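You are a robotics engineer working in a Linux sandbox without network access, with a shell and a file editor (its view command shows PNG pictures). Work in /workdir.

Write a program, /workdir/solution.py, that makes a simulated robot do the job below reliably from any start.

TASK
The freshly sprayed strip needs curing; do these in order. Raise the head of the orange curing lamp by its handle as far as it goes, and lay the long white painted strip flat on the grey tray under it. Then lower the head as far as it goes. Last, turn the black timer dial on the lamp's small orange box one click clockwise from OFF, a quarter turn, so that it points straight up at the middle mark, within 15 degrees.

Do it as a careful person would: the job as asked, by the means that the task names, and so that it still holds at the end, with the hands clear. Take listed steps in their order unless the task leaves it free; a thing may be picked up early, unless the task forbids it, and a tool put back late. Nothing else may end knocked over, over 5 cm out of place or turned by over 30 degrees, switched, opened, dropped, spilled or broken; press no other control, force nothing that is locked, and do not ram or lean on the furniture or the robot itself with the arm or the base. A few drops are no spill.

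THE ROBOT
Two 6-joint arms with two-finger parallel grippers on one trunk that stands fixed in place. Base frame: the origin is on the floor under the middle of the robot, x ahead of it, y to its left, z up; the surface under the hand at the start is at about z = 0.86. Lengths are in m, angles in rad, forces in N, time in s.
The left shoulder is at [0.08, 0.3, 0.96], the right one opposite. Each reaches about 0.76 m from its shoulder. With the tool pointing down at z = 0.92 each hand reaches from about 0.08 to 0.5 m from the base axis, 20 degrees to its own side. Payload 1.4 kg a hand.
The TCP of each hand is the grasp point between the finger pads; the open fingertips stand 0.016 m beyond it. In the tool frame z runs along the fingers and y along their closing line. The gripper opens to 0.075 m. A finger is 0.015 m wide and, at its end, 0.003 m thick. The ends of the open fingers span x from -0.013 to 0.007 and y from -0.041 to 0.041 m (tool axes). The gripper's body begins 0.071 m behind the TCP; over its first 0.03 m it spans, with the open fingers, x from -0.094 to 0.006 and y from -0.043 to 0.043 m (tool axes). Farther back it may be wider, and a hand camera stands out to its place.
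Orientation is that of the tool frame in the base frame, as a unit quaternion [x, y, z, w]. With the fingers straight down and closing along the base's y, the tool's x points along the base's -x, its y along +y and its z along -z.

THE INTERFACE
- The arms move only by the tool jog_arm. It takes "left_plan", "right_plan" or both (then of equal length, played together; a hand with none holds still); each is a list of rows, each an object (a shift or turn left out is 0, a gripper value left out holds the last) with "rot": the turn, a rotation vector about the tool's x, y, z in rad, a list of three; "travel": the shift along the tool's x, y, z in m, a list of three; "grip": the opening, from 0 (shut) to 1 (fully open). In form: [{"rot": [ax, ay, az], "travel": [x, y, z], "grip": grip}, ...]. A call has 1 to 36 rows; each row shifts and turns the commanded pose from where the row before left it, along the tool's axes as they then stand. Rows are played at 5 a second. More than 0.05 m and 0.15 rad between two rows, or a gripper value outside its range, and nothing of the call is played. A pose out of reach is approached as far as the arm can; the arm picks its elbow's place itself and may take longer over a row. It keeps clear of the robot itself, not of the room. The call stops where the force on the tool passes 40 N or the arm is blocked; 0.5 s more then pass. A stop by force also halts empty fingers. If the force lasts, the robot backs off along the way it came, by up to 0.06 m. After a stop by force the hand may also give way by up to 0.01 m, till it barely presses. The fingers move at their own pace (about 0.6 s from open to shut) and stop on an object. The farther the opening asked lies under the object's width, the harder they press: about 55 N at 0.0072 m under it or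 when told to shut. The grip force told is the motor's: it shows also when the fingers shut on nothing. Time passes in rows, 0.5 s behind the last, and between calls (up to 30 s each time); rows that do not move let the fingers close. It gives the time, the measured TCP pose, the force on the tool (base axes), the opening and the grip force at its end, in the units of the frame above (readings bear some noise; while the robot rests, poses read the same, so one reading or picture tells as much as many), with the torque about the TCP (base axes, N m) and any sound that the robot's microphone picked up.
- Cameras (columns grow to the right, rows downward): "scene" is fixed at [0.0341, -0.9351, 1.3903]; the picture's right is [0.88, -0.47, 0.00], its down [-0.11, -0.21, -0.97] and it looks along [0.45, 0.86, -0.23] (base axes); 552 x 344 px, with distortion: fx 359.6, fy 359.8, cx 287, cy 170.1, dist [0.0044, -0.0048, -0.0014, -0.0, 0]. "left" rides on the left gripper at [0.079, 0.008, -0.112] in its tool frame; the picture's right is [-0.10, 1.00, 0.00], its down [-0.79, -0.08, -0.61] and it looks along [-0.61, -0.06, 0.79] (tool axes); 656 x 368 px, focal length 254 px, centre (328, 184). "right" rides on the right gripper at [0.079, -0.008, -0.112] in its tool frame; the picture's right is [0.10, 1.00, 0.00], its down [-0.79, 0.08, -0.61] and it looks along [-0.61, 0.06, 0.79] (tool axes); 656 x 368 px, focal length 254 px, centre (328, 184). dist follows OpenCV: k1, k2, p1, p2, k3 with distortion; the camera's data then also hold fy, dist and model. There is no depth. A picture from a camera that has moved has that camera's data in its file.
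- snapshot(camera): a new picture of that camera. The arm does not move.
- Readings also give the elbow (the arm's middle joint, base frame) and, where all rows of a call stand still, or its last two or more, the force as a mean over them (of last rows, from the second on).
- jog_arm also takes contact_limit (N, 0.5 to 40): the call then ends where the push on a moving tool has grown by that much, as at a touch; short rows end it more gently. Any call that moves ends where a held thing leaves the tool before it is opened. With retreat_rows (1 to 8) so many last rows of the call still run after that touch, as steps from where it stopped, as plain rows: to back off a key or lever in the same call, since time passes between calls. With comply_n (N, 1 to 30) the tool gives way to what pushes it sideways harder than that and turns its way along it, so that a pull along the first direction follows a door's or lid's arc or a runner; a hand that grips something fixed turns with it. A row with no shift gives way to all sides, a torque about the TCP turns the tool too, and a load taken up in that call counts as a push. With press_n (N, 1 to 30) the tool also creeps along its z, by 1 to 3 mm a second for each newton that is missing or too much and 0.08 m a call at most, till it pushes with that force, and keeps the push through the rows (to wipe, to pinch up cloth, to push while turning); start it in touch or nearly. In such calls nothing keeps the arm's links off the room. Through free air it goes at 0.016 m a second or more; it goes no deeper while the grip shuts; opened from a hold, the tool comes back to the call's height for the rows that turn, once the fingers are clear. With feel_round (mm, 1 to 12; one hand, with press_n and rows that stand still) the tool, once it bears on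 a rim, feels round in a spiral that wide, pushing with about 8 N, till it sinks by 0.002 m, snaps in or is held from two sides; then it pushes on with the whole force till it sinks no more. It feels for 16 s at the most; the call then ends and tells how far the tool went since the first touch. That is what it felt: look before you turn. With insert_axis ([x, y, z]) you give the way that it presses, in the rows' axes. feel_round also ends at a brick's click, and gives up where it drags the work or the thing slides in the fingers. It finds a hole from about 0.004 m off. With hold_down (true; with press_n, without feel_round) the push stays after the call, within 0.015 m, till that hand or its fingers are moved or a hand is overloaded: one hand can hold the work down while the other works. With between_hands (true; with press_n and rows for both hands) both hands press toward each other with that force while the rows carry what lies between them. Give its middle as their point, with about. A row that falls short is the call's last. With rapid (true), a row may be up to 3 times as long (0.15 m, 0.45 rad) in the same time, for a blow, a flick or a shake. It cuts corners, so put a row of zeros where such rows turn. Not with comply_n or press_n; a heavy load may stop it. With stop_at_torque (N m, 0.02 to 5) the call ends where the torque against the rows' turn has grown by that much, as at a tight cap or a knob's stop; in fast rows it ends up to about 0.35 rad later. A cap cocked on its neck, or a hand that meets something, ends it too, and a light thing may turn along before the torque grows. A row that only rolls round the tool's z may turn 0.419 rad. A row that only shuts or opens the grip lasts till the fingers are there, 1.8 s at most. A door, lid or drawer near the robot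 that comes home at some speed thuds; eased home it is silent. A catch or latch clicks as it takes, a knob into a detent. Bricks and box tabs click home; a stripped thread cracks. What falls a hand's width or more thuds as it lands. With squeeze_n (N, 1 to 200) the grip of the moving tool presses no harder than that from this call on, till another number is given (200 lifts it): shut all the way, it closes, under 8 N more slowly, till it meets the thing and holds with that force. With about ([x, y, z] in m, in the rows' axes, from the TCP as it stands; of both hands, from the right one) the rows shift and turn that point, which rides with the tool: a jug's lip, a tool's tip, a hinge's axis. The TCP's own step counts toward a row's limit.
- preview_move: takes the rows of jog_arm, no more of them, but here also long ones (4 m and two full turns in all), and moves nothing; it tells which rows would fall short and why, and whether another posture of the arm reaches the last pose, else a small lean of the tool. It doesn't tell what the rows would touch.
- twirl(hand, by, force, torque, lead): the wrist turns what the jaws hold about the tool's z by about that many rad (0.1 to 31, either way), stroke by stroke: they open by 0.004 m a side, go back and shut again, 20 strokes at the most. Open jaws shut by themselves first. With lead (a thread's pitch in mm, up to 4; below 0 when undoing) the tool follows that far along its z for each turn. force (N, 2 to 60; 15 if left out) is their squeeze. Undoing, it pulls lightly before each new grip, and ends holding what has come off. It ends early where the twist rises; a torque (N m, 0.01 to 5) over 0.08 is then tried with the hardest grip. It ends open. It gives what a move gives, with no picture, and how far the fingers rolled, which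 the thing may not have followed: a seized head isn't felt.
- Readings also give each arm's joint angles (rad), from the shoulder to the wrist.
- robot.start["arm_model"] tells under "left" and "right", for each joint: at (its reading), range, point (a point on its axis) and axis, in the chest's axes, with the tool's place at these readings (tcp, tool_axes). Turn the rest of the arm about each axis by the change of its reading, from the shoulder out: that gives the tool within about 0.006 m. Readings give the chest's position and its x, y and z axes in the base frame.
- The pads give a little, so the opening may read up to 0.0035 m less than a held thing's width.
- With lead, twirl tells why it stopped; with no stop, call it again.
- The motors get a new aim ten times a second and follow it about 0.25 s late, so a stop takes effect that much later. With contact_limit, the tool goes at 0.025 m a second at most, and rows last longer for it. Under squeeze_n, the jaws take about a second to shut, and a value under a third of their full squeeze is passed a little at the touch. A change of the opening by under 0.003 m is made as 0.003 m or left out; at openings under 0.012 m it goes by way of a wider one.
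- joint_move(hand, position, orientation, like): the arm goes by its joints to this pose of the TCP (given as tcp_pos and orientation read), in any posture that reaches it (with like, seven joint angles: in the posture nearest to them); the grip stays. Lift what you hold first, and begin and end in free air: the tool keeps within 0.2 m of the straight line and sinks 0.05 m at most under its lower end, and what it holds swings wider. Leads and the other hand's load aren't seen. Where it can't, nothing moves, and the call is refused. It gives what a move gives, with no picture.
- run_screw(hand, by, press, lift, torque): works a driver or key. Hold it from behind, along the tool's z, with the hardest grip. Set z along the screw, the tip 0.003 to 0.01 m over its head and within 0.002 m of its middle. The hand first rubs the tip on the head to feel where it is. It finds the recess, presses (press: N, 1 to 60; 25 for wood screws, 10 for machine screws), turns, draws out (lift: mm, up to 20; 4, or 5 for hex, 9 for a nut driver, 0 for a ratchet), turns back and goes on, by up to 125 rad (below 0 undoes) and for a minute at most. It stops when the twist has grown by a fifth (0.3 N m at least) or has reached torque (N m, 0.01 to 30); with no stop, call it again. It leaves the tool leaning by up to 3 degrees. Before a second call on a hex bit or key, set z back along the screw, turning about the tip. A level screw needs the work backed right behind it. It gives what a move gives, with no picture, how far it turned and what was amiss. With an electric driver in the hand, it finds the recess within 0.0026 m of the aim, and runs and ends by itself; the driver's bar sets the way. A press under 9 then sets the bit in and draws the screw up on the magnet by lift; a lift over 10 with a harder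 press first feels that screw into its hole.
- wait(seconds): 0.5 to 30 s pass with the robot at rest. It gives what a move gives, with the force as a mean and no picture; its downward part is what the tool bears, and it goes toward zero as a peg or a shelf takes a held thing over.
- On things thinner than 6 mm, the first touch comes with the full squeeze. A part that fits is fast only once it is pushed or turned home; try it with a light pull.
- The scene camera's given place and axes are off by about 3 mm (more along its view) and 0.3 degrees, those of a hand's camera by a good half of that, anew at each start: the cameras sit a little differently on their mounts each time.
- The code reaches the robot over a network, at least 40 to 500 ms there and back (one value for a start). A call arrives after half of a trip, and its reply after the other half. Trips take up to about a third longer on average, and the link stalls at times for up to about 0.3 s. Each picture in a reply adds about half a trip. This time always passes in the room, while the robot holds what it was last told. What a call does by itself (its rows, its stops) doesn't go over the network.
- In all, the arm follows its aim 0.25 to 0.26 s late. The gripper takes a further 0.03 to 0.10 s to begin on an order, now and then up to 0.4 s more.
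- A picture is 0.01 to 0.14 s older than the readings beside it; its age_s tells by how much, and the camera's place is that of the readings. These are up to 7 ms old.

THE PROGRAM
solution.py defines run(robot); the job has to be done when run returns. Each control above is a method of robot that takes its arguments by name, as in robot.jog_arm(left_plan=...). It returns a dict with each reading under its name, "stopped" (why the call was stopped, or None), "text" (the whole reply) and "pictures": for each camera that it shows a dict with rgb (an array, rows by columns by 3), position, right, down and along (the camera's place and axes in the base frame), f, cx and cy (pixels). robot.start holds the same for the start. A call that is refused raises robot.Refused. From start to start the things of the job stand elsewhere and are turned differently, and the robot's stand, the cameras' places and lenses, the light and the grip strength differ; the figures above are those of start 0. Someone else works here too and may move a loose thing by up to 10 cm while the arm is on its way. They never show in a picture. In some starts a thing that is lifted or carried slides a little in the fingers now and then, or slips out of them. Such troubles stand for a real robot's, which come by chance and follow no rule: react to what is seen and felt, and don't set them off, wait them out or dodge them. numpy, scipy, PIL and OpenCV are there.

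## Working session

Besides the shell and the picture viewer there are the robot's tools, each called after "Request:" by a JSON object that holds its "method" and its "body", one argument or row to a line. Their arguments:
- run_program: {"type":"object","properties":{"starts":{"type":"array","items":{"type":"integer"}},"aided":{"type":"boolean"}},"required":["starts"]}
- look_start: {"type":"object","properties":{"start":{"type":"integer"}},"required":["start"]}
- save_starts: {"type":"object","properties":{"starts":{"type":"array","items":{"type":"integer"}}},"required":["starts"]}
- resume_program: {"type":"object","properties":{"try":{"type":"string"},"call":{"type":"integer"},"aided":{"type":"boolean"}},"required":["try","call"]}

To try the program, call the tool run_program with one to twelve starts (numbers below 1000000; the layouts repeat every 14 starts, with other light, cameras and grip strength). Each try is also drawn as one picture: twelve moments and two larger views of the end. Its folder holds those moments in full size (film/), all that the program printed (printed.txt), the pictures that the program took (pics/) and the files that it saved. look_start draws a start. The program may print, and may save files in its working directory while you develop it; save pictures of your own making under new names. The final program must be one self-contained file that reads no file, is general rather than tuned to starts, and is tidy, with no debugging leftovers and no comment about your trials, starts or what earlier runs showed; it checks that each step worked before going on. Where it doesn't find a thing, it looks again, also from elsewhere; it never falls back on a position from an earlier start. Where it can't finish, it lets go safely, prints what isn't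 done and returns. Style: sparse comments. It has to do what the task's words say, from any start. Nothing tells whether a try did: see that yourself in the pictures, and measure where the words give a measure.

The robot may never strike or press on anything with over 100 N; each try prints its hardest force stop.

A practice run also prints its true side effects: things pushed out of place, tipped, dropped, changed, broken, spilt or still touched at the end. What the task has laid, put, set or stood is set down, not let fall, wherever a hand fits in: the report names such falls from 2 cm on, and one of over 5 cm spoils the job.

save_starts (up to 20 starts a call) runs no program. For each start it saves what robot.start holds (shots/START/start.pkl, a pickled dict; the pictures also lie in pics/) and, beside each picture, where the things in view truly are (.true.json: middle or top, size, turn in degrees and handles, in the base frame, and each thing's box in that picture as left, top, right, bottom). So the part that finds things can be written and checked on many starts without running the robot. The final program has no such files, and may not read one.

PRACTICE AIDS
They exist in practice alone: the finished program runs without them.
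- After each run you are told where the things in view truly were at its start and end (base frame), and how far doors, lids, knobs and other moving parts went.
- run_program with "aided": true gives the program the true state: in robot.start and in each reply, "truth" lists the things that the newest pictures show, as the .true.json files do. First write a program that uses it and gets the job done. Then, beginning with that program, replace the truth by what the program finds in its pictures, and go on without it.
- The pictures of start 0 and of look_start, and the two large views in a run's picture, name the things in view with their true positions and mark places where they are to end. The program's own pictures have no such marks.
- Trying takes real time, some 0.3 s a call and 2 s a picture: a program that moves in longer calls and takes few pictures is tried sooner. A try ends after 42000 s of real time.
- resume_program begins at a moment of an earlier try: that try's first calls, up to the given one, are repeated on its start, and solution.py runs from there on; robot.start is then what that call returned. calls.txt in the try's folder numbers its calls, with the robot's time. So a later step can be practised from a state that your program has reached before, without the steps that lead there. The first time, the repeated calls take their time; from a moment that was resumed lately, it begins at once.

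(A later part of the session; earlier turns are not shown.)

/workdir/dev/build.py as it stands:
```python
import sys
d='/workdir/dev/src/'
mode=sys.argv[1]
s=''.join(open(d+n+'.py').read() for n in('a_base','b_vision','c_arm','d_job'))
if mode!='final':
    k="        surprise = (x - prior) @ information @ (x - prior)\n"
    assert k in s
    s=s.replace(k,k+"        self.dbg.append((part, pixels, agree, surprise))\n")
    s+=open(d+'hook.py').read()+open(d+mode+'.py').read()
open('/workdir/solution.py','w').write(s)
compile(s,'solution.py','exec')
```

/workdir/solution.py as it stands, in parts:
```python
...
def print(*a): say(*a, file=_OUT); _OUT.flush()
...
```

```bash
cd /workdir/dev && rm -rf src_029 && cp -r src src_029 && python3 build.py final && cp ../solution.py sol_final.py && cd /workdir && wc -l solution.py && awk 'length>104' solution.py | wc -l && (python3 -m pyflakes solution.py 2>&1 | head); grep -n "open(\|pickle\|truth\|dbg\|print(" solution.py; echo; grep -n "#" solution.py; python3 - <<'E'
import ast,re
s=open('/workdir/solution.py').read();t=ast.parse(s)
names=[n.name for n in ast.walk(t) if isinstance(n,(ast.FunctionDef,ast.ClassDef))]+[x.id for n in t.body if isinstance(n,ast.Assign) for tg in n.targets for x in ast.walk(tg) if isinstance(x,ast.Name)]
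print('unused:',[n for n in names if len(re.findall(r'\b'+n+r'\b',s))<2 and not n.startswith('__')])
E
md5sum solution.py
```

```text
1290 solution.py
0
python3.13: No module named pyflakes
1290:        print(f"Stopped: {reason}. Not done: {', '.join(name for name, _ in steps)}.")

15:# The lamp's parts as boxes in its own frame; HEAD and HANDLE as they stand when fully raised.
29:# The strip about its middle, and the mixer from the corner of its foot that faces the lamp.
35:BESIDE = np.array([[-.25, -.6, 0], [.3, -.29, .03]])  # kept free for what lies right of the lamp
36:PAINT, GLARE = .0008, .5  # the white coat's thickness (m), and how far it shines over its edge (px)
42:# Strokes on the handle: the force (N) as each starts and ends, and its outward lean. Some lean spares
43:# the shoulder's motor; much of it would shift the lamp.
284:        # The gripper is a neutral grey, so it shows the colour of the light.
1249:            # Near the robot the wrist cannot roll all the way back; the closing jaws make up for it.
unused: ['run']
ad5704c874bfc4da8ed6912fd1c97b31  solution.py
```

Request:
{"method": "run_program", "body": {
  "starts": [1000,1001,1002,1003,1004,1005,1006,1007,1008,1009,1010,1011]
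}}

```text
start 1000: the program ran to its end; ended at 276 s after 137 calls; force stops 2, the hardest at 40 N; side effects: none; picture: runs/030_start1000/film.png
truly, at the start (base frame, m): curing lamp head middle [0.679, -0.17, 1.206], slid to 0.055 (shut 0.0, open 0.1); sprayed toe strip middle [0.618, 0.284, 0.869], turned -163.0 degrees; curing tray top [0.64, -0.17, 0.875], turned -90.0 degrees; curing timer middle [0.509, 0.087, 0.92], turned to -0.0 degrees (shut 0.0, open 180.0); mixer stop button middle [0.481, 0.48, 0.967], slid to -0.0 (shut 0.0, open 0.004); bare filler strip middle [0.56, -0.51, 0.869], turned -180.0 degrees; mixer start button middle [0.481, 0.55, 0.967], slid to -0.0 (shut 0.0, open 0.004); standoff drawer middle [0.573, -0.45, 0.674], slid to 0.0 (shut 0.0, open 0.32); brush drawer middle [0.573, 0.15, 0.674], slid to 0.0 (shut 0.0, open 0.32); curing lamp middle [0.68, -0.114, 1.127], turned -90.0 degrees; spray button middle [0.435, -0.663, 0.93], slid to -0.0 (shut 0.0, open 0.004); paint mixer middle [0.64, 0.57, 0.995], turned -90.0 degrees; booth fan switch middle [0.429, -0.663, 1.025], turned to 0.0 degrees (shut 0.0, open 90.0); mix time dial middle [0.492, 0.67, 0.988], turned to 60.0 degrees (shut 0.0, open 120.0)
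truly, at the end (base frame, m): curing lamp head middle [0.679, -0.17, 1.161], slid to 0.1 (shut 0.0, open 0.1); sprayed toe strip middle [0.636, -0.163, 0.884], turned 90.0 degrees; curing tray top [0.64, -0.17, 0.875], turned -90.0 degrees; curing timer middle [0.509, 0.087, 0.92], turned to 88.4 degrees (shut 0.0, open 180.0); mixer stop button middle [0.481, 0.48, 0.967], slid to -0.0 (shut 0.0, open 0.004); mixer start button middle [0.481, 0.55, 0.967], slid to -0.0 (shut 0.0, open 0.004); bare filler strip middle [0.56, -0.51, 0.869], turned -180.0 degrees; curing lamp middle [0.68, -0.114, 1.127], turned -90.0 degrees; booth fan switch middle [0.429, -0.663, 1.025], turned to 0.0 degrees (shut 0.0, open 90.0)
truly, parts that move: curing lamp head slides from 0 (shut) to 100 (open) mm: 55 at the start, 0.3 to 100 on the way, 100 at the end; curing timer turns from 0 (shut) to 180 (open) degrees: -0 at the start, -0 to 88.7 on the way, 88.4 at the end; mixer stop button slides from 0 (shut) to 4 (open) mm: -0 at the start, -0 to -0 on the way, -0 at the end; mixer start button slides from 0 (shut) to 4 (open) mm: -0 at the start, -0 to -0 on the way, -0 at the end; standoff drawer slides from 0 (shut) to 320 (open) mm: 0 at the start, 0 to 0 on the way, 0 at the end; brush drawer slides from 0 (shut) to 320 (open) mm: 0 at the start, 0 to 0 on the way, 0 at the end; spray button slides from 0 (shut) to 4 (open) mm: -0 at the start, -0 to -0 on the way, -0 at the end; booth fan switch turns from 0 (shut) to 90 (open) degrees: 0 at the start, 0 to 0 on the way, 0 at the end

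start 1001: the program ran to its end; ended at 300 s after 148 calls; force stops 5, the hardest at 40 N; side effects: none; picture: runs/030_start1001/film.png
truly, at the start (base frame, m): curing lamp head middle [0.729, -0.17, 1.206], slid to 0.055 (shut 0.0, open 0.1); sprayed toe strip middle [0.643, 0.301, 0.869], turned 174.0 degrees; curing tray top [0.69, -0.17, 0.875], turned -90.0 degrees; curing timer middle [0.559, 0.087, 0.92], turned to -0.0 degrees (shut 0.0, open 180.0); paint standoff middle [0.584, -0.346, 0.672], turned -87.0 degrees; bare filler strip middle [0.61, -0.51, 0.869], turned -180.0 degrees; paint standoff middle [0.584, -0.42, 0.672], turned -88.0 degrees; brush drawer middle [0.623, 0.15, 0.674], slid to 0.0 (shut 0.0, open 0.32); standoff drawer middle [0.623, -0.45, 0.674], slid to 0.0 (shut 0.0, open 0.32); paint standoff middle [0.583, -0.493, 0.672], turned -91.0 degrees; spray button middle [0.485, -0.663, 0.93], slid to -0.0 (shut 0.0, open 0.004); booth fan switch middle [0.479, -0.663, 1.025], turned to 0.0 degrees (shut 0.0, open 90.0); curing lamp middle [0.73, -0.114, 1.127], turned -90.0 degrees; paint mixer middle [0.69, 0.57, 0.995], turned -90.0 degrees; mix time dial middle [0.542, 0.67, 0.988], turned to 60.0 degrees (shut 0.0, open 120.0)
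truly, at the end (base frame, m): curing lamp head middle [0.729, -0.17, 1.161], slid to 0.1 (shut 0.0, open 0.1); sprayed toe strip middle [0.689, -0.157, 0.884], turned 90.0 degrees; curing tray top [0.69, -0.17, 0.875], turned -90.0 degrees; curing timer middle [0.559, 0.087, 0.92], turned to 88.2 degrees (shut 0.0, open 180.0)
truly, parts that move: curing lamp head slides from 0 (shut) to 100 (open) mm: 55 at the start, 0 to 100 on the way, 100 at the end; curing timer turns from 0 (shut) to 180 (open) degrees: -0 at the start, -0 to 88.5 on the way, 88.2 at the end; brush drawer slides from 0 (shut) to 320 (open) mm: 0 at the start, 0 to 0 on the way, 0 at the end; standoff drawer slides from 0 (shut) to 320 (open) mm: 0 at the start, 0 to 0 on the way, 0 at the end; spray button slides from 0 (shut) to 4 (open) mm: -0 at the start, -0 to -0 on the way, -0 at the end; booth fan switch turns from 0 (shut) to 90 (open) degrees: 0 at the start, 0 to 0 on the way, 0 at the end; mix time dial turns from 0 (shut) to 120 (open) degrees: 60 at the start, 60 to 60 on the way, 60 at the end; mixer stop button slides from 0 (shut) to 4 (open) mm: -0 at the start, -0 to -0 on the way, -0 at the end

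start 1002: the program ran to its end; ended at 249 s after 139 calls; force stops 1, the hardest at 40 N; side effects: none; picture: runs/030_start1002/film.png
truly, at the start (base frame, m): curing lamp head middle [0.729, -0.17, 1.206], slid to 0.055 (shut 0.0, open 0.1); sprayed toe strip middle [0.59, 0.285, 0.869], turned -170.0 degrees; curing tray top [0.69, -0.17, 0.875], turned -90.0 degrees; curing timer middle [0.559, 0.087, 0.92], turned to -0.0 degrees (shut 0.0, open 180.0); bare filler strip middle [0.61, -0.51, 0.869], turned -180.0 degrees; brush drawer middle [0.623, 0.15, 0.674], slid to 0.0 (shut 0.0, open 0.32); standoff drawer middle [0.623, -0.45, 0.674], slid to 0.0 (shut 0.0, open 0.32); curing lamp middle [0.73, -0.114, 1.127], turned -90.0 degrees; booth fan switch middle [0.479, -0.663, 1.025], turned to 0.0 degrees (shut 0.0, open 90.0); paint mixer middle [0.69, 0.57, 0.995], turned -90.0 degrees
truly, at the end (base frame, m): curing lamp head middle [0.729, -0.17, 1.161], slid to 0.1 (shut 0.0, open 0.1); sprayed toe strip middle [0.687, -0.159, 0.884], turned 90.0 degrees; curing tray top [0.69, -0.17, 0.875], turned -90.0 degrees; curing timer middle [0.559, 0.087, 0.92], turned to 87.8 degrees (shut 0.0, open 180.0)
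truly, parts that move: curing lamp head slides from 0 (shut) to 100 (open) mm: 55 at the start, 0 to 100 on the way, 100 at the end; curing timer turns from 0 (shut) to 180 (open) degrees: -0 at the start, -0 to 88 on the way, 87.8 at the end; brush drawer slides from 0 (shut) to 320 (open) mm: 0 at the start, 0 to 0 on the way, 0 at the end; standoff drawer slides from 0 (shut) to 320 (open) mm: 0 at the start, 0 to 0 on the way, 0 at the end; booth fan switch turns from 0 (shut) to 90 (open) degrees: 0 at the start, 0 to 0 on the way, 0 at the end; mixer stop button slides from 0 (shut) to 4 (open) mm: -0 at the start, -0 to -0 on the way, -0 at the end; mixer start button slides from 0 (shut) to 4 (open) mm: -0 at the start, -0 to -0 on the way, -0 at the end; paint mixer lid turns from 0 (shut) to 100 (open) degrees: -0 at the start, -0 to -0 on the way, -0 at the end

start 1003: the program ran to its end; ended at 250 s after 133 calls; force stops 1, the hardest at 40 N; side effects: none; picture: runs/030_start1003/film.png
truly, at the start (base frame, m): curing lamp head middle [0.629, -0.17, 1.206], slid to 0.055 (shut 0.0, open 0.1); sprayed toe strip middle [0.5, 0.274, 0.869], turned 35.0 degrees; curing tray top [0.59, -0.17, 0.875], turned -90.0 degrees; curing timer middle [0.459, 0.087, 0.92], turned to -0.0 degrees (shut 0.0, open 180.0); bare filler strip middle [0.51, -0.51, 0.869], turned -180.0 degrees; standoff drawer middle [0.523, -0.45, 0.674], slid to 0.0 (shut 0.0, open 0.32); brush drawer middle [0.523, 0.15, 0.674], slid to 0.0 (shut 0.0, open 0.32); curing lamp middle [0.63, -0.114, 1.127], turned -90.0 degrees; paint mixer middle [0.59, 0.57, 0.995], turned -90.0 degrees; mix time dial middle [0.442, 0.67, 0.988], turned to 60.0 degrees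 (shut 0.0, open 120.0); booth fan switch middle [0.379, -0.663, 1.025], turned to 0.0 degrees (shut 0.0, open 90.0); paint mixer lid middle [0.628, 0.57, 1.14], turned to -0.0 degrees (shut 0.0, open 100.0)
truly, at the end (base frame, m): curing lamp head middle [0.629, -0.17, 1.161], slid to 0.1 (shut 0.0, open 0.1); sprayed toe strip middle [0.587, -0.171, 0.884], turned -90.0 degrees; curing tray top [0.59, -0.17, 0.875], turned -90.0 degrees; curing timer middle [0.459, 0.087, 0.92], turned to 89.2 degrees (shut 0.0, open 180.0); bare filler strip middle [0.51, -0.51, 0.869], turned -180.0 degrees; curing lamp middle [0.63, -0.114, 1.127], turned -90.0 degrees; booth fan switch middle [0.379, -0.663, 1.025], turned to 0.0 degrees (shut 0.0, open 90.0)
truly, parts that move: curing lamp head slides from 0 (shut) to 100 (open) mm: 55 at the start, 0 to 100 on the way, 100 at the end; curing timer turns from 0 (shut) to 180 (open) degrees: -0 at the start, -0 to 89.5 on the way, 89.2 at the end; standoff drawer slides from 0 (shut) to 320 (open) mm: 0 at the start, 0 to 0 on the way, 0 at the end; brush drawer slides from 0 (shut) to 320 (open) mm: 0 at the start, 0 to 0 on the way, 0 at the end; mix time dial turns from 0 (shut) to 120 (open) degrees: 60 at the start, 60 to 60 on the way, 60 at the end; booth fan switch turns from 0 (shut) to 90 (open) degrees: 0 at the start, 0 to 0 on the way, 0 at the end; paint mixer lid turns from 0 (shut) to 100 (open) degrees: -0 at the start, -0 to -0 on the way, -0 at the end; mixer stop button slides from 0 (shut) to 4 (open) mm: -0 at the start, -0 to -0 on the way, -0 at the end

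start 1004: the program ran to its end; ended at 224 s after 132 calls; force stops 1, the hardest at 40 N; side effects: none; picture: runs/030_start1004/film.png
truly, at the start (base frame, m): curing lamp head middle [0.679, -0.22, 1.206], slid to 0.055 (shut 0.0, open 0.1); sprayed toe strip middle [0.531, 0.24, 0.869], turned 147.0 degrees; curing tray top [0.64, -0.22, 0.875], turned -90.0 degrees; curing timer middle [0.509, 0.037, 0.92], turned to -0.0 degrees (shut 0.0, open 180.0); bare filler strip middle [0.56, -0.56, 0.869], turned -180.0 degrees; curing lamp middle [0.68, -0.164, 1.127], turned -90.0 degrees; paint mixer middle [0.64, 0.52, 0.995], turned -90.0 degrees; standoff drawer middle [0.573, -0.5, 0.674], slid to 0.0 (shut 0.0, open 0.32); brush drawer middle [0.573, 0.1, 0.674], slid to 0.0 (shut 0.0, open 0.32); mix time dial middle [0.492, 0.62, 0.988], turned to 60.0 degrees (shut 0.0, open 120.0); spray button middle [0.435, -0.713, 0.93], slid to -0.0 (shut 0.0, open 0.004); paint mixer lid middle [0.678, 0.52, 1.14], turned to -0.0 degrees (shut 0.0, open 100.0); booth fan switch middle [0.429, -0.713, 1.025], turned to 0.0 degrees (shut 0.0, open 90.0)
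truly, at the end (base frame, m): curing lamp head middle [0.679, -0.22, 1.161], slid to 0.1 (shut 0.0, open 0.1); sprayed toe strip middle [0.637, -0.212, 0.884], turned 91.0 degrees; curing tray top [0.64, -0.22, 0.875], turned -90.0 degrees; curing timer middle [0.509, 0.037, 0.92], turned to 88.0 degrees (shut 0.0, open 180.0); curing lamp middle [0.68, -0.164, 1.127], turned -90.0 degrees
truly, parts that move: curing lamp head slides from 0 (shut) to 100 (open) mm: 55 at the start, 0 to 100 on the way, 100 at the end; curing timer turns from 0 (shut) to 180 (open) degrees: -0 at the start, -0 to 88.2 on the way, 88 at the end; standoff drawer slides from 0 (shut) to 320 (open) mm: 0 at the start, 0 to 0 on the way, 0 at the end; brush drawer slides from 0 (shut) to 320 (open) mm: 0 at the start, 0 to 0 on the way, 0 at the end; mix time dial turns from 0 (shut) to 120 (open) degrees: 60 at the start, 60 to 60 on the way, 60 at the end; spray button slides from 0 (shut) to 4 (open) mm: -0 at the start, -0 to -0 on the way, -0 at the end; paint mixer lid turns from 0 (shut) to 100 (open) degrees: -0 at the start, -0 to -0 on the way, -0 at the end; booth fan switch turns from 0 (shut) to 90 (open) degrees: 0 at the start, 0 to 0 on the way, 0 at the end

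start 1005: the program ran to its end; ended at 300 s after 149 calls; force stops 1, the hardest at 40 N; side effects: none; picture: runs/030_start1005/film.png
truly, at the start (base frame, m): curing lamp head middle [0.729, -0.22, 1.206], slid to 0.055 (shut 0.0, open 0.1); sprayed toe strip middle [0.687, 0.215, 0.869], turned -167.0 degrees; curing tray top [0.69, -0.22, 0.875], turned -90.0 degrees; curing timer middle [0.559, 0.037, 0.92], turned to -0.0 degrees (shut 0.0, open 180.0); bare filler strip middle [0.61, -0.56, 0.869], turned -180.0 degrees; mix time dial middle [0.542, 0.62, 0.988], turned to 60.0 degrees (shut 0.0, open 120.0); brush drawer middle [0.623, 0.1, 0.674], slid to 0.0 (shut 0.0, open 0.32); standoff drawer middle [0.623, -0.5, 0.674], slid to 0.0 (shut 0.0, open 0.32); curing lamp middle [0.73, -0.164, 1.127], turned -90.0 degrees; paint mixer middle [0.69, 0.52, 0.995], turned -90.0 degrees; spray button middle [0.485, -0.713, 0.93], slid to -0.0 (shut 0.0, open 0.004); booth fan switch middle [0.479, -0.713, 1.025], turned to 0.0 degrees (shut 0.0, open 90.0)
truly, at the end (base frame, m): curing lamp head middle [0.729, -0.22, 1.161], slid to 0.1 (shut 0.0, open 0.1); sprayed toe strip middle [0.688, -0.206, 0.884], turned 90.0 degrees; curing tray top [0.69, -0.22, 0.875], turned -90.0 degrees; curing timer middle [0.559, 0.037, 0.92], turned to 88.8 degrees (shut 0.0, open 180.0); mixer stop button middle [0.531, 0.43, 0.967], slid to -0.0 (shut 0.0, open 0.004); mixer start button middle [0.531, 0.5, 0.967], slid to -0.0 (shut 0.0, open 0.004)
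truly, parts that move: curing lamp head slides from 0 (shut) to 100 (open) mm: 55 at the start, 0 to 100 on the way, 100 at the end; curing timer turns from 0 (shut) to 180 (open) degrees: -0 at the start, -0 to 89 on the way, 88.8 at the end; mix time dial turns from 0 (shut) to 120 (open) degrees: 60 at the start, 60 to 60 on the way, 60 at the end; brush drawer slides from 0 (shut) to 320 (open) mm: 0 at the start, 0 to 0 on the way, 0 at the end; standoff drawer slides from 0 (shut) to 320 (open) mm: 0 at the start, 0 to 0 on the way, 0 at the end; spray button slides from 0 (shut) to 4 (open) mm: -0 at the start, -0 to -0 on the way, -0 at the end; booth fan switch turns from 0 (shut) to 90 (open) degrees: 0 at the start, 0 to 0 on the way, 0 at the end; mixer stop button slides from 0 (shut) to 4 (open) mm: -0 at the start, -0 to -0 on the way, -0 at the end

start 1006: the program ran to its end; ended at 276 s after 141 calls; force stops 1, the hardest at 40 N; side effects: none; picture: runs/030_start1006/film.png
truly, at the start (base frame, m): curing lamp head middle [0.729, -0.22, 1.206], slid to 0.055 (shut 0.0, open 0.1); sprayed toe strip middle [0.63, 0.154, 0.869], turned -174.0 degrees; curing tray top [0.69, -0.22, 0.875], turned -90.0 degrees; curing timer middle [0.559, 0.037, 0.92], turned to -0.0 degrees (shut 0.0, open 180.0); bare filler strip middle [0.61, -0.56, 0.869], turned -180.0 degrees; brush drawer middle [0.623, 0.1, 0.674], slid to 0.0 (shut 0.0, open 0.32); mix time dial middle [0.542, 0.62, 0.988], turned to 60.0 degrees (shut 0.0, open 120.0); standoff drawer middle [0.623, -0.5, 0.674], slid to 0.0 (shut 0.0, open 0.32); curing lamp middle [0.73, -0.164, 1.127], turned -90.0 degrees; paint mixer middle [0.69, 0.52, 0.995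], turned -90.0 degrees
truly, at the end (base frame, m): curing lamp head middle [0.729, -0.22, 1.161], slid to 0.1 (shut 0.0, open 0.1); sprayed toe strip middle [0.687, -0.197, 0.884], turned 90.0 degrees; curing tray top [0.69, -0.22, 0.875], turned -90.0 degrees; curing timer middle [0.559, 0.037, 0.92], turned to 88.3 degrees (shut 0.0, open 180.0); mixer stop button middle [0.531, 0.43, 0.967], slid to -0.0 (shut 0.0, open 0.004)
truly, parts that move: curing lamp head slides from 0 (shut) to 100 (open) mm: 55 at the start, 0 to 100 on the way, 100 at the end; curing timer turns from 0 (shut) to 180 (open) degrees: -0 at the start, -0 to 88.6 on the way, 88.3 at the end; brush drawer slides from 0 (shut) to 320 (open) mm: 0 at the start, 0 to 0 on the way, 0 at the end; mix time dial turns from 0 (shut) to 120 (open) degrees: 60 at the start, 60 to 60 on the way, 60 at the end; standoff drawer slides from 0 (shut) to 320 (open) mm: 0 at the start, 0 to 0 on the way, 0 at the end; mixer stop button slides from 0 (shut) to 4 (open) mm: -0 at the start, -0 to -0 on the way, -0 at the end; mixer start button slides from 0 (shut) to 4 (open) mm: -0 at the start, -0 to -0 on the way, -0 at the end; paint mixer lid turns from 0 (shut) to 100 (open) degrees: -0 at the start, -0 to -0 on the way, -0 at the end

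start 1007: the program ran to its end; ended at 328 s after 152 calls; force stops 1, the hardest at 40 N; side effects: none; picture: runs/030_start1007/film.png
truly, at the start (base frame, m): curing lamp head middle [0.679, -0.22, 1.206], slid to 0.055 (shut 0.0, open 0.1); sprayed toe strip middle [0.563, 0.224, 0.869], turned 38.0 degrees; curing tray top [0.64, -0.22, 0.875], turned -90.0 degrees; curing timer middle [0.509, 0.037, 0.92], turned to -0.0 degrees (shut 0.0, open 180.0); paint standoff middle [0.534, -0.396, 0.672], turned -87.0 degrees; bare filler strip middle [0.56, -0.56, 0.869], turned -180.0 degrees; paint standoff middle [0.534, -0.47, 0.672], turned -88.0 degrees; curing lamp middle [0.68, -0.164, 1.127], turned -90.0 degrees; paint mixer middle [0.64, 0.52, 0.995], turned -90.0 degrees; standoff drawer middle [0.573, -0.5, 0.674], slid to 0.0 (shut 0.0, open 0.32); brush drawer middle [0.573, 0.1, 0.674], slid to 0.0 (shut 0.0, open 0.32); mix time dial middle [0.492, 0.62, 0.988], turned to 60.0 degrees (shut 0.0, open 120.0); paint standoff middle [0.533, -0.543, 0.672], turned -91.0 degrees; spray button middle [0.435, -0.713, 0.93], slid to -0.0 (shut 0.0, open 0.004); paint mixer lid middle [0.678, 0.52, 1.14], turned to -0.0 degrees (shut 0.0, open 100.0); booth fan switch middle [0.429, -0.713, 1.025], turned to 0.0 degrees (shut 0.0, open 90.0)
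truly, at the end (base frame, m): curing lamp head middle [0.679, -0.22, 1.161], slid to 0.1 (shut 0.0, open 0.1); sprayed toe strip middle [0.637, -0.21, 0.884], turned -90.0 degrees; curing tray top [0.64, -0.22, 0.875], turned -90.0 degrees; curing timer middle [0.509, 0.037, 0.92], turned to 88.8 degrees (shut 0.0, open 180.0); curing lamp middle [0.68, -0.164, 1.127], turned -90.0 degrees
truly, parts that move: curing lamp head slides from 0 (shut) to 100 (open) mm: 55 at the start, 0 to 100 on the way, 100 at the end; curing timer turns from 0 (shut) to 180 (open) degrees: -0 at the start, -0 to 89 on the way, 88.8 at the end; standoff drawer slides from 0 (shut) to 320 (open) mm: 0 at the start, 0 to 0 on the way, 0 at the end; brush drawer slides from 0 (shut) to 320 (open) mm: 0 at the start, 0 to 0 on the way, 0 at the end; mix time dial turns from 0 (shut) to 120 (open) degrees: 60 at the start, 60 to 60 on the way, 60 at the end; spray button slides from 0 (shut) to 4 (open) mm: -0 at the start, -0 to -0 on the way, -0 at the end; paint mixer lid turns from 0 (shut) to 100 (open) degrees: -0 at the start, -0 to -0 on the way, -0 at the end; booth fan switch turns from 0 (shut) to 90 (open) degrees: 0 at the start, 0 to 0 on the way, 0 at the end

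start 1008: the program ran to its end; ended at 275 s after 136 calls; force stops 0; side effects: none; picture: runs/030_start1008/film.png
truly, at the start (base frame, m): curing lamp head middle [0.679, -0.22, 1.206], slid to 0.055 (shut 0.0, open 0.1); sprayed toe strip middle [0.551, 0.237, 0.869], turned 140.0 degrees; curing tray top [0.64, -0.22, 0.875], turned -90.0 degrees; curing timer middle [0.509, 0.037, 0.92], turned to -0.0 degrees (shut 0.0, open 180.0); bare filler strip middle [0.56, -0.56, 0.869], turned -180.0 degrees; curing lamp middle [0.68, -0.164, 1.127], turned -90.0 degrees; paint mixer middle [0.64, 0.52, 0.995], turned -90.0 degrees; standoff drawer middle [0.573, -0.5, 0.674], slid to 0.0 (shut 0.0, open 0.32); brush drawer middle [0.573, 0.1, 0.674], slid to 0.0 (shut 0.0, open 0.32); paint mixer lid middle [0.678, 0.52, 1.14], turned to -0.0 degrees (shut 0.0, open 100.0)
truly, at the end (base frame, m): curing lamp head middle [0.679, -0.22, 1.161], slid to 0.1 (shut 0.0, open 0.1); sprayed toe strip middle [0.638, -0.215, 0.884], turned 91.0 degrees; curing tray top [0.64, -0.22, 0.875], turned -90.0 degrees; curing timer middle [0.509, 0.037, 0.92], turned to 88.0 degrees (shut 0.0, open 180.0); curing lamp middle [0.68, -0.164, 1.127], turned -90.0 degrees
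truly, parts that move: curing lamp head slides from 0 (shut) to 100 (open) mm: 55 at the start, 0 to 100 on the way, 100 at the end; curing timer turns from 0 (shut) to 180 (open) degrees: -0 at the start, -0 to 88.2 on the way, 88 at the end; standoff drawer slides from 0 (shut) to 320 (open) mm: 0 at the start, 0 to 0 on the way, 0 at the end; brush drawer slides from 0 (shut) to 320 (open) mm: 0 at the start, 0 to 0 on the way, 0 at the end; paint mixer lid turns from 0 (shut) to 100 (open) degrees: -0 at the start, -0 to -0 on the way, -0 at the end; mixer stop button slides from 0 (shut) to 4 (open) mm: -0 at the start, -0 to -0 on the way, -0 at the end; mixer start button slides from 0 (shut) to 4 (open) mm: -0 at the start, -0 to -0 on the way, -0 at the end; mix time dial turns from 0 (shut) to 120 (open) degrees: 60 at the start, 60 to 60 on the way, 60 at the end

start 1009: the program ran to its end; ended at 264 s after 144 calls; force stops 8, the hardest at 40 N; side effects: none; picture: runs/030_start1009/film.png
truly, at the start (base frame, m): curing lamp head middle [0.629, -0.22, 1.206], slid to 0.055 (shut 0.0, open 0.1); sprayed toe strip middle [0.485, 0.24, 0.869], turned -177.0 degrees; curing tray top [0.59, -0.22, 0.875], turned -90.0 degrees; curing timer middle [0.459, 0.037, 0.92], turned to -0.0 degrees (shut 0.0, open 180.0); mixer stop button middle [0.431, 0.43, 0.967], slid to -0.0 (shut 0.0, open 0.004); bare filler strip middle [0.51, -0.56, 0.869], turned -180.0 degrees; curing lamp middle [0.63, -0.164, 1.127], turned -90.0 degrees; standoff drawer middle [0.523, -0.5, 0.674], slid to 0.0 (shut 0.0, open 0.32); brush drawer middle [0.523, 0.1, 0.674], slid to 0.0 (shut 0.0, open 0.32); paint mixer middle [0.59, 0.52, 0.995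], turned -90.0 degrees; booth fan switch middle [0.379, -0.713, 1.025], turned to 0.0 degrees (shut 0.0, open 90.0)
truly, at the end (base frame, m): curing lamp head middle [0.629, -0.22, 1.161], slid to 0.1 (shut 0.0, open 0.1); sprayed toe strip middle [0.589, -0.218, 0.884], turned 90.0 degrees; curing tray top [0.59, -0.22, 0.875], turned -90.0 degrees; curing timer middle [0.459, 0.037, 0.92], turned to 87.9 degrees (shut 0.0, open 180.0); curing lamp middle [0.63, -0.164, 1.127], turned -90.0 degrees; paint mixer middle [0.59, 0.52, 0.995], turned -90.0 degrees; bare filler strip middle [0.51, -0.56, 0.869], turned -180.0 degrees; paint mixer lid middle [0.628, 0.52, 1.14], turned to -0.0 degrees (shut 0.0, open 100.0)
truly, parts that move: curing lamp head slides from 0 (shut) to 100 (open) mm: 55 at the start, 0 to 100 on the way, 100 at the end; curing timer turns from 0 (shut) to 180 (open) degrees: -0 at the start, -0 to 88 on the way, 87.9 at the end; mixer stop button slides from 0 (shut) to 4 (open) mm: -0 at the start, -0 to -0 on the way, -0 at the end; standoff drawer slides from 0 (shut) to 320 (open) mm: 0 at the start, 0 to 0 on the way, 0 at the end; brush drawer slides from 0 (shut) to 320 (open) mm: 0 at the start, 0 to 0 on the way, 0 at the end; booth fan switch turns from 0 (shut) to 90 (open) degrees: 0 at the start, 0 to 0 on the way, 0 at the end; paint mixer lid turns from 0 (shut) to 100 (open) degrees: -0 at the start, -0 to -0 on the way, -0 at the end; mixer start button slides from 0 (shut) to 4 (open) mm: -0 at the start, -0 to -0 on the way, -0 at the end

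start 1010: the program ran to its end; ended at 250 s after 151 calls; force stops 3, the hardest at 40 N; side effects: none; picture: runs/030_start1010/film.png
truly, at the start (base frame, m): curing lamp head middle [0.729, -0.17, 1.206], slid to 0.055 (shut 0.0, open 0.1); sprayed toe strip middle [0.6, 0.257, 0.869], turned -10.0 degrees; curing tray top [0.69, -0.17, 0.875], turned -90.0 degrees; curing timer middle [0.559, 0.087, 0.92], turned to -0.0 degrees (shut 0.0, open 180.0); bare filler strip middle [0.61, -0.51, 0.869], turned -180.0 degrees; brush drawer middle [0.623, 0.15, 0.674], slid to 0.0 (shut 0.0, open 0.32); standoff drawer middle [0.623, -0.45, 0.674], slid to 0.0 (shut 0.0, open 0.32); spray button middle [0.485, -0.663, 0.93], slid to -0.0 (shut 0.0, open 0.004); booth fan switch middle [0.479, -0.663, 1.025], turned to 0.0 degrees (shut 0.0, open 90.0); curing lamp middle [0.73, -0.114, 1.127], turned -90.0 degrees; paint mixer middle [0.69, 0.57, 0.995], turned -90.0 degrees
truly, at the end (base frame, m): curing lamp head middle [0.729, -0.17, 1.161], slid to 0.1 (shut 0.0, open 0.1); sprayed toe strip middle [0.687, -0.154, 0.884], turned -90.0 degrees; curing tray top [0.69, -0.17, 0.875], turned -90.0 degrees; curing timer middle [0.559, 0.087, 0.92], turned to 88.3 degrees (shut 0.0, open 180.0)
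truly, parts that move: curing lamp head slides from 0 (shut) to 100 (open) mm: 55 at the start, 0 to 100 on the way, 100 at the end; curing timer turns from 0 (shut) to 180 (open) degrees: -0 at the start, -0 to 88.5 on the way, 88.3 at the end; brush drawer slides from 0 (shut) to 320 (open) mm: 0 at the start, 0 to 0 on the way, 0 at the end; standoff drawer slides from 0 (shut) to 320 (open) mm: 0 at the start, 0 to 0 on the way, 0 at the end; spray button slides from 0 (shut) to 4 (open) mm: -0 at the start, -0 to -0 on the way, -0 at the end; booth fan switch turns from 0 (shut) to 90 (open) degrees: 0 at the start, 0 to 0 on the way, 0 at the end; mixer stop button slides from 0 (shut) to 4 (open) mm: -0 at the start, -0 to -0 on the way, -0 at the end; mixer start button slides from 0 (shut) to 4 (open) mm: -0 at the start, -0 to -0 on the way, -0 at the end

start 1011: the program ran to its end; ended at 253 s after 132 calls; force stops 2, the hardest at 40 N; side effects: none; picture: runs/030_start1011/film.png
truly, at the start (base frame, m): curing lamp head middle [0.679, -0.22, 1.206], slid to 0.055 (shut 0.0, open 0.1); sprayed toe strip middle [0.532, 0.253, 0.869], turned 33.0 degrees; curing tray top [0.64, -0.22, 0.875], turned -90.0 degrees; curing timer middle [0.509, 0.037, 0.92], turned to -0.0 degrees (shut 0.0, open 180.0); mixer stop button middle [0.481, 0.43, 0.967], slid to -0.0 (shut 0.0, open 0.004); bare filler strip middle [0.56, -0.56, 0.869], turned -180.0 degrees; curing lamp middle [0.68, -0.164, 1.127], turned -90.0 degrees; paint mixer middle [0.64, 0.52, 0.995], turned -90.0 degrees; standoff drawer middle [0.573, -0.5, 0.674], slid to 0.0 (shut 0.0, open 0.32); brush drawer middle [0.573, 0.1, 0.674], slid to 0.0 (shut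 0.0, open 0.32); mix time dial middle [0.492, 0.62, 0.988], turned to 60.0 degrees (shut 0.0, open 120.0); paint mixer lid middle [0.678, 0.52, 1.14], turned to -0.0 degrees (shut 0.0, open 100.0); booth fan switch middle [0.429, -0.713, 1.025], turned to 0.0 degrees (shut 0.0, open 90.0)
truly, at the end (base frame, m): curing lamp head middle [0.679, -0.22, 1.161], slid to 0.1 (shut 0.0, open 0.1); sprayed toe strip middle [0.64, -0.216, 0.884], turned -90.0 degrees; curing tray top [0.64, -0.22, 0.875], turned -90.0 degrees; curing timer middle [0.509, 0.037, 0.92], turned to 88.7 degrees (shut 0.0, open 180.0); mixer stop button middle [0.481, 0.43, 0.967], slid to -0.0 (shut 0.0, open 0.004); mixer start button middle [0.481, 0.5, 0.967], slid to -0.0 (shut 0.0, open 0.004); curing lamp middle [0.68, -0.164, 1.127], turned -90.0 degrees; mix time dial middle [0.492, 0.62, 0.988], turned to 60.0 degrees (shut 0.0, open 120.0)
truly, parts that move: curing lamp head slides from 0 (shut) to 100 (open) mm: 55 at the start, 0 to 100 on the way, 100 at the end; curing timer turns from 0 (shut) to 180 (open) degrees: -0 at the start, -0 to 88.8 on the way, 88.7 at the end; mixer stop button slides from 0 (shut) to 4 (open) mm: -0 at the start, -0 to -0 on the way, -0 at the end; standoff drawer slides from 0 (shut) to 320 (open) mm: 0 at the start, 0 to 0 on the way, 0 at the end; brush drawer slides from 0 (shut) to 320 (open) mm: 0 at the start, 0 to 0 on the way, 0 at the end; mix time dial turns from 0 (shut) to 120 (open) degrees: 60 at the start, 60 to 60 on the way, 60 at the end; paint mixer lid turns from 0 (shut) to 100 (open) degrees: -0 at the start, -0 to -0 on the way, -0 at the end; booth fan switch turns from 0 (shut) to 90 (open) degrees: 0 at the start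, 0 to 0 on the way, 0 at the end
```

```bash
cd /workdir; md5sum solution.py; wc -l solution.py; ls -d runs/030* | head -20; for d in runs/030_start*; do echo "== $d: printed $(wc -c < $d/printed.txt) bytes"; done; ls runs/030_start1009; head -20 runs/030_start1009/calls.txt
```

```text
ad5704c874bfc4da8ed6912fd1c97b31  solution.py
1290 solution.py
runs/030_start1000
runs/030_start1001
runs/030_start1002
runs/030_start1003
runs/030_start1004
runs/030_start1005
runs/030_start1006
runs/030_start1007
runs/030_start1008
runs/030_start1009
runs/030_start1010
runs/030_start1011
== runs/030_start1000: printed 0 bytes
== runs/030_start1001: printed 0 bytes
== runs/030_start1002: printed 0 bytes
== runs/030_start1003: printed 0 bytes
== runs/030_start1004: printed 0 bytes
== runs/030_start1005: printed 0 bytes
== runs/030_start1006: printed 0 bytes
== runs/030_start1007: printed 0 bytes
== runs/030_start1008: printed 0 bytes
== runs/030_start1009: printed 0 bytes
== runs/030_start1010: printed 0 bytes
== runs/030_start1011: printed 0 bytes
calls.txt
film
film.png
pics
printed.txt
solution.py
1 2.7 s jog_arm
2 5.6 s jog_arm
3 6.7 s jog_arm
4 6.8 s snapshot
5 9.3 s jog_arm
6 11.4 s jog_arm
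7 11.6 s snapshot
8 17.0 s jog_arm
9 17.2 s snapshot
10 18.7 s jog_arm
11 20.2 s jog_arm
12 21.2 s jog_arm
13 22.9 s jog_arm
14 27.1 s jog_arm
15 28.1 s jog_arm
16 32.4 s jog_arm
17 33.5 s jog_arm
18 37.0 s jog_arm
19 38.1 s jog_arm
20 41.2 s jog_arm
```

```bash
cd /workdir; for d in runs/030_start*; do echo "== $d: $(wc -l < $d/calls.txt) calls, last: $(tail -1 $d/calls.txt)"; awk 'NF>4' $d/calls.txt | head -30; done; md5sum runs/030_start*/solution.py | awk '{print $1}' | sort | uniq -c
```

```text
== runs/030_start1000: 137 calls, last: 137 275.4 s jog_arm
== runs/030_start1001: 148 calls, last: 148 299.9 s jog_arm
== runs/030_start1002: 139 calls, last: 139 249.1 s jog_arm
== runs/030_start1003: 133 calls, last: 133 249.6 s jog_arm
== runs/030_start1004: 132 calls, last: 132 223.9 s jog_arm
== runs/030_start1005: 149 calls, last: 149 299.7 s jog_arm
== runs/030_start1006: 141 calls, last: 141 276.0 s jog_arm
== runs/030_start1007: 152 calls, last: 152 328.0 s jog_arm
== runs/030_start1008: 136 calls, last: 136 274.7 s jog_arm
== runs/030_start1009: 144 calls, last: 144 263.5 s jog_arm
== runs/030_start1010: 151 calls, last: 151 250.3 s jog_arm
== runs/030_start1011: 132 calls, last: 132 252.5 s jog_arm
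     12 ad5704c874bfc4da8ed6912fd1c97b31
```

View /workdir/runs/030_start1009/film.png

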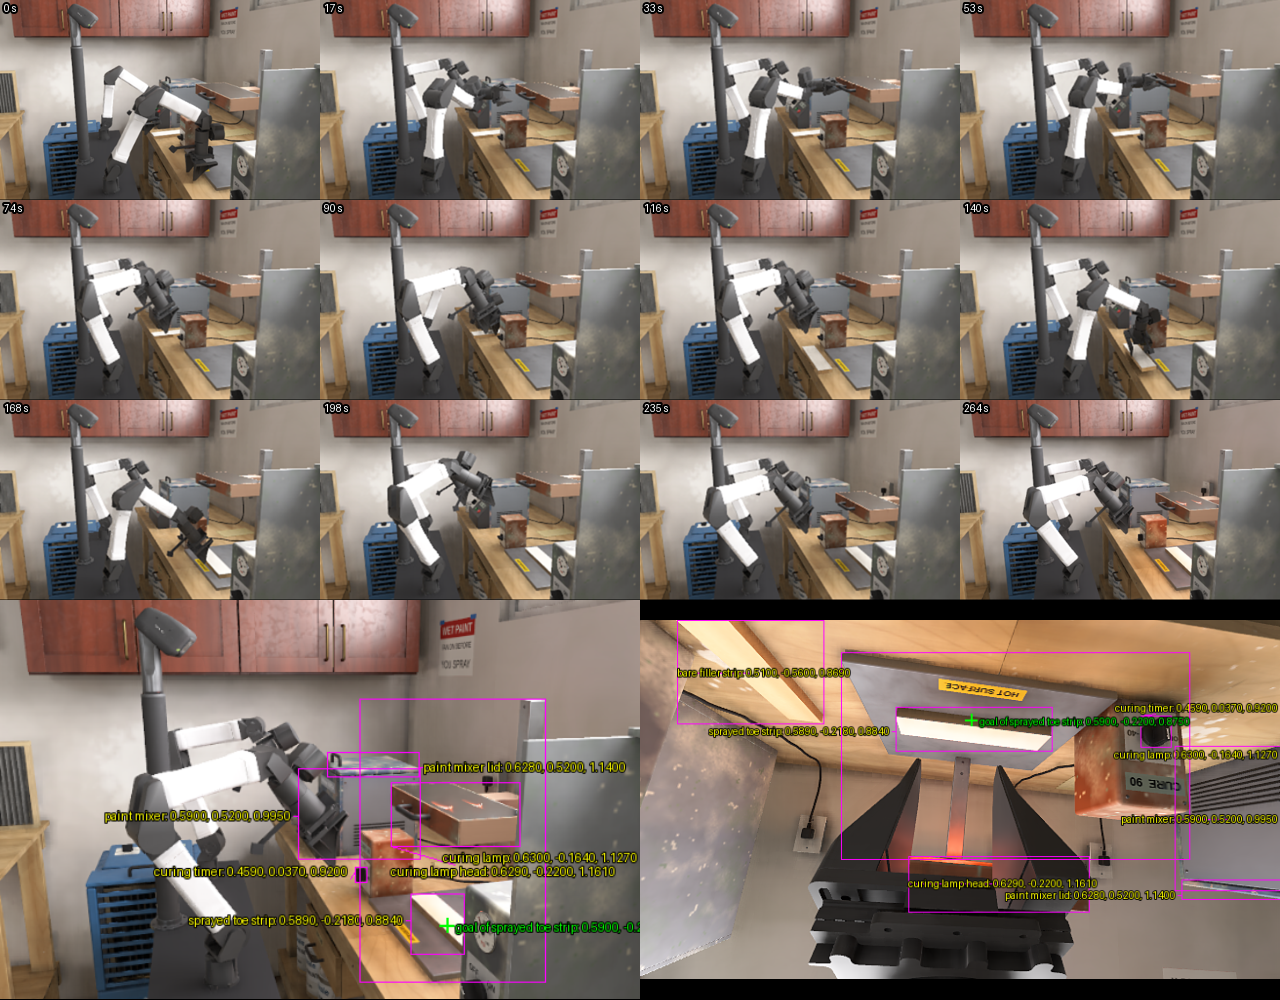

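```bash
cd /workdir; ls runs/030_start1007/pics | head -20; ls runs/030_start1007/pics | wc -l; ls runs/030_start1007/film; f=$(ls runs/030_start1007/pics/*.json | sed -n 10p); echo $f; cat $f | head -c 900; echo; for d in runs/030_start*; do echo "$d $(awk '{print $4}' $d/calls.txt | sort | uniq -c | tr '\n' ' ')"; done
```

```text
000_left.json
000_left.png
000_right.json
000_right.png
000_scene.json
000_scene.png
005_right.json
005_right.png
009_right.json
009_right.png
012_right.json
012_right.png
029_right.json
029_right.png
035_left.json
035_left.png
039_left.json
039_left.png
043_left.json
043_left.png
58
00_0s.png
01_20s.png
02_47s.png
03_65s.png
04_84s.png
05_111s.png
06_132s.png
07_164s.png
08_195s.png
09_233s.png
10_292s.png
11_328s.png
runs/030_start1007/pics/043_left.json
{"position": [0.4488, 0.1409, 0.9632], "right": [-0.5517, 0.833, 0.0419], "down": [0.2995, 0.151, 0.9421], "along": [0.7783, 0.5324, -0.3328], "f": 254.1, "cx": 328.0, "cy": 184.0, "age_s": 0.046}
runs/030_start1000     113 jog_arm       1 joint_move      23 snapshot 
runs/030_start1001     124 jog_arm       1 joint_move      23 snapshot 
runs/030_start1002     114 jog_arm       1 joint_move      24 snapshot 
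runs/030_start1003     108 jog_arm       1 joint_move      24 snapshot 
runs/030_start1004     109 jog_arm       1 joint_move      22 snapshot 
runs/030_start1005     121 jog_arm       1 joint_move      27 snapshot 
runs/030_start1006     114 jog_arm       2 joint_move      25 snapshot 
runs/030_start1007     124 jog_arm       2 joint_move      26 snapshot 
runs/030_start1008     114 jog_arm      22 snapshot 
runs/030_start1009     120 jog_arm       1 joint_move      23 snapshot 
runs/030_start1010     124 jog_arm       1 joint_move      26 snapshot 
runs/030_start1011     109 jog_arm       1 joint_move      22 snapshot 
```

```bash
cd /workdir; grep -n "^def \|^class \|    def " solution.py; sed -n '/^def run/,$p' solution.py
```

```text
53:class Unfinished(Exception):
57:def vec(*parts):
61:def dot(a, b):
65:def unit(v):
69:def frame(place=(0, 0, 0), rotvec=(0, 0, 0)):
78:def rotvec_of(pose):
83:def place_of(pose):
87:def apply(pose, points):
91:def tool(place, yaw=0, tilt=0, roll=0):
98:def at_height(pose, height):
102:def raised(pose, height):
106:def between(a, b, shares):
113:def corners(box):
117:def distance(points, box):
123:def tray_gap(strip):
128:def peril(gap, scale=.007):
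132:def explore(cost, guess, spread, rounds=12, count=150):
143:def descend(cost, guess, scale):
145:    def value_and_slope(u):
153:class Belief:
156:    def __init__(self):
159:    def __getitem__(self, name):
162:    def reset(self, name, mean, sigma):
171:    def loosen(self, name, sigma):
174:    def saved(self):
177:    def knows(self, name):
180:    def pose(self, name, x=None):
192:    def solids(self):
199:def line(a, b, outward, contrast, step=.006):
208:def border(box, contrast):
221:def outline(box, eye, contrast):
236:def edges_of(part, eye):
258:def finger_hulls(opening):
266:def sample(image, pixels):
272:class Picture:
275:    def __init__(self, arm, shot):
289:    def gripper_mask(self, opening):
300:    def pixels(self, points):
303:    def camera(self, part="lamp", x=None):
313:    def project(self, points, part="lamp", x=None):
316:    def visible(self, points, part="lamp", x=None):
336:    def expected(self, part, x):
350:    def linearise(self, points, normal, part, x):
354:    def search(self, part, limit):
385:    def match(self, pixels, normal, contrast, reach):
403:    def fit(self, part, limit=40, least=.65):
434:    def find_lamp(self, bench_height):
455:    def strip_candidate(self, floor, slope=0):
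493:    def find_strip(self):
507:    def shows_both_ends(self):
511:    def pointer(self):
527:def hand_shape(opening, sign):
541:class Arm:
544:    def __init__(self, robot, side, belief):
559:    def reading(self):
563:    def opening(self):
566:    def holds_strip(self):
569:    def joints(self):
572:    def lookout(self, yaw=0, tilt=30):
576:    def posture(self, pose):
598:    def skewed(self, pose, offsets):
607:    def actual(self, reading, x):
613:    def unshifted(self):
617:    def reading_for(self, pose):
620:    def pose_for(self, reading):
623:    def pose(self):
626:    def slack(self, poses):
630:    def give(self, readings, lean=0):
637:    def straining(self, poses, force, lean=0):
642:    def clearances(self, poses, opening=OPENING, near=(), strip=None):
660:    def risk(self, poses, opening=OPENING, near=(), strip=None, scale=.005):
664:    def play(self, rows, **options):
672:    def steer(self, readings, step=.035, turn=.12, **options):
684:    def regain(self):
693:    def move(self, poses, **options):
696:    def shift(self, way, **options):
699:    def travel(self, goal):
704:        def route(v):
711:        def cost(v):
722:    def park(self, yaw=0, tilt=30):
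725:    def miss(self, pose):
729:    def nudge(self, pose, spare=0, **options):
742:    def settle(self, pose, across=.0015, height=.0035):
752:    def sweep(self, start, end):
764:    def bear(self, pose):
777:    def grip(self, opening, **options):
780:    def look(self):
786:def lying(v, floor):
791:def apart(strip, other):
795:def tip_depth(tilt):
799:def hold_at(offset, tilt):
804:def dial_grip(angle, back=0):
809:def approach(strip, hold):
815:def underfoot(strip):
820:def grip_risk(arm, strip, hold, stages=3):
825:class Job:
826:    def __init__(self, robot):
836:    def survey(self):
843:    def lamp_views(self):
851:    def find_lamp(self):
861:    def handle_height(self):
864:    def see_head(self):
868:    def find_head(self):
876:    def handle_grip(self, end):
882:        def grips(v, back=0):
886:        def cost(v):
899:    def heave(self, grip, end, first, last, lean):
913:    def slide_head(self, grip, way, strokes):
927:    def move_head(self, slide, strokes):
954:    def raise_head(self):
957:    def strip_risk(self, poses):
964:    def plan_carry(self, arm):
971:        def cost(v, strip):
998:    def plan_route(self, arm, hold, start, goal):
1004:        def route(v):
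1008:        def cost(v):
1028:    def see_strip(self, arm):
1040:    def nearer_first(self):
1044:    def on_tray(self):
1047:    def glance(self, arm, yaw, tilt):
1057:    def find_strip(self):
1065:    def follow_strip(self, arm, strip):
1074:    def take_strip(self, arm, strip, hold):
1096:    def carry_strip(self, arm, strip, hold, goal):
1112:    def set_down(self, arm):
1121:    def skew(self):
1125:    def push_strip(self):
1130:        def fingertips(x, y, gap):
1134:        def behind():
1146:    def shove_strip(self, arm, spot, way, length):
1153:        def stages(v):
1156:        def cost(v):
1173:    def centre_strip(self, aside):
1177:    def free_strip(self):
1185:    def strip_within(self, area):
1190:    def advance_strip(self):
1210:    def lay_strip(self):
1220:    def lower_head(self):
1231:    def read_dial(self):
1243:    def set_timer(self):
1266:    def let_go(self):
1277:def run(robot):
def run(robot):
    job = Job(robot)
    steps = [("find the lamp", job.survey),
             ("raise the lamp head", job.raise_head),
             ("lay the strip on the tray", job.lay_strip),
             ("lower the lamp head", job.lower_head),
             ("set the timer", job.set_timer)]
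    try:
        while steps:
            steps[0][1]()
            steps.pop(0)
    except Exception as reason:
        job.let_go()
        print(f"Stopped: {reason}. Not done: {', '.join(name for name, _ in steps)}.")
```

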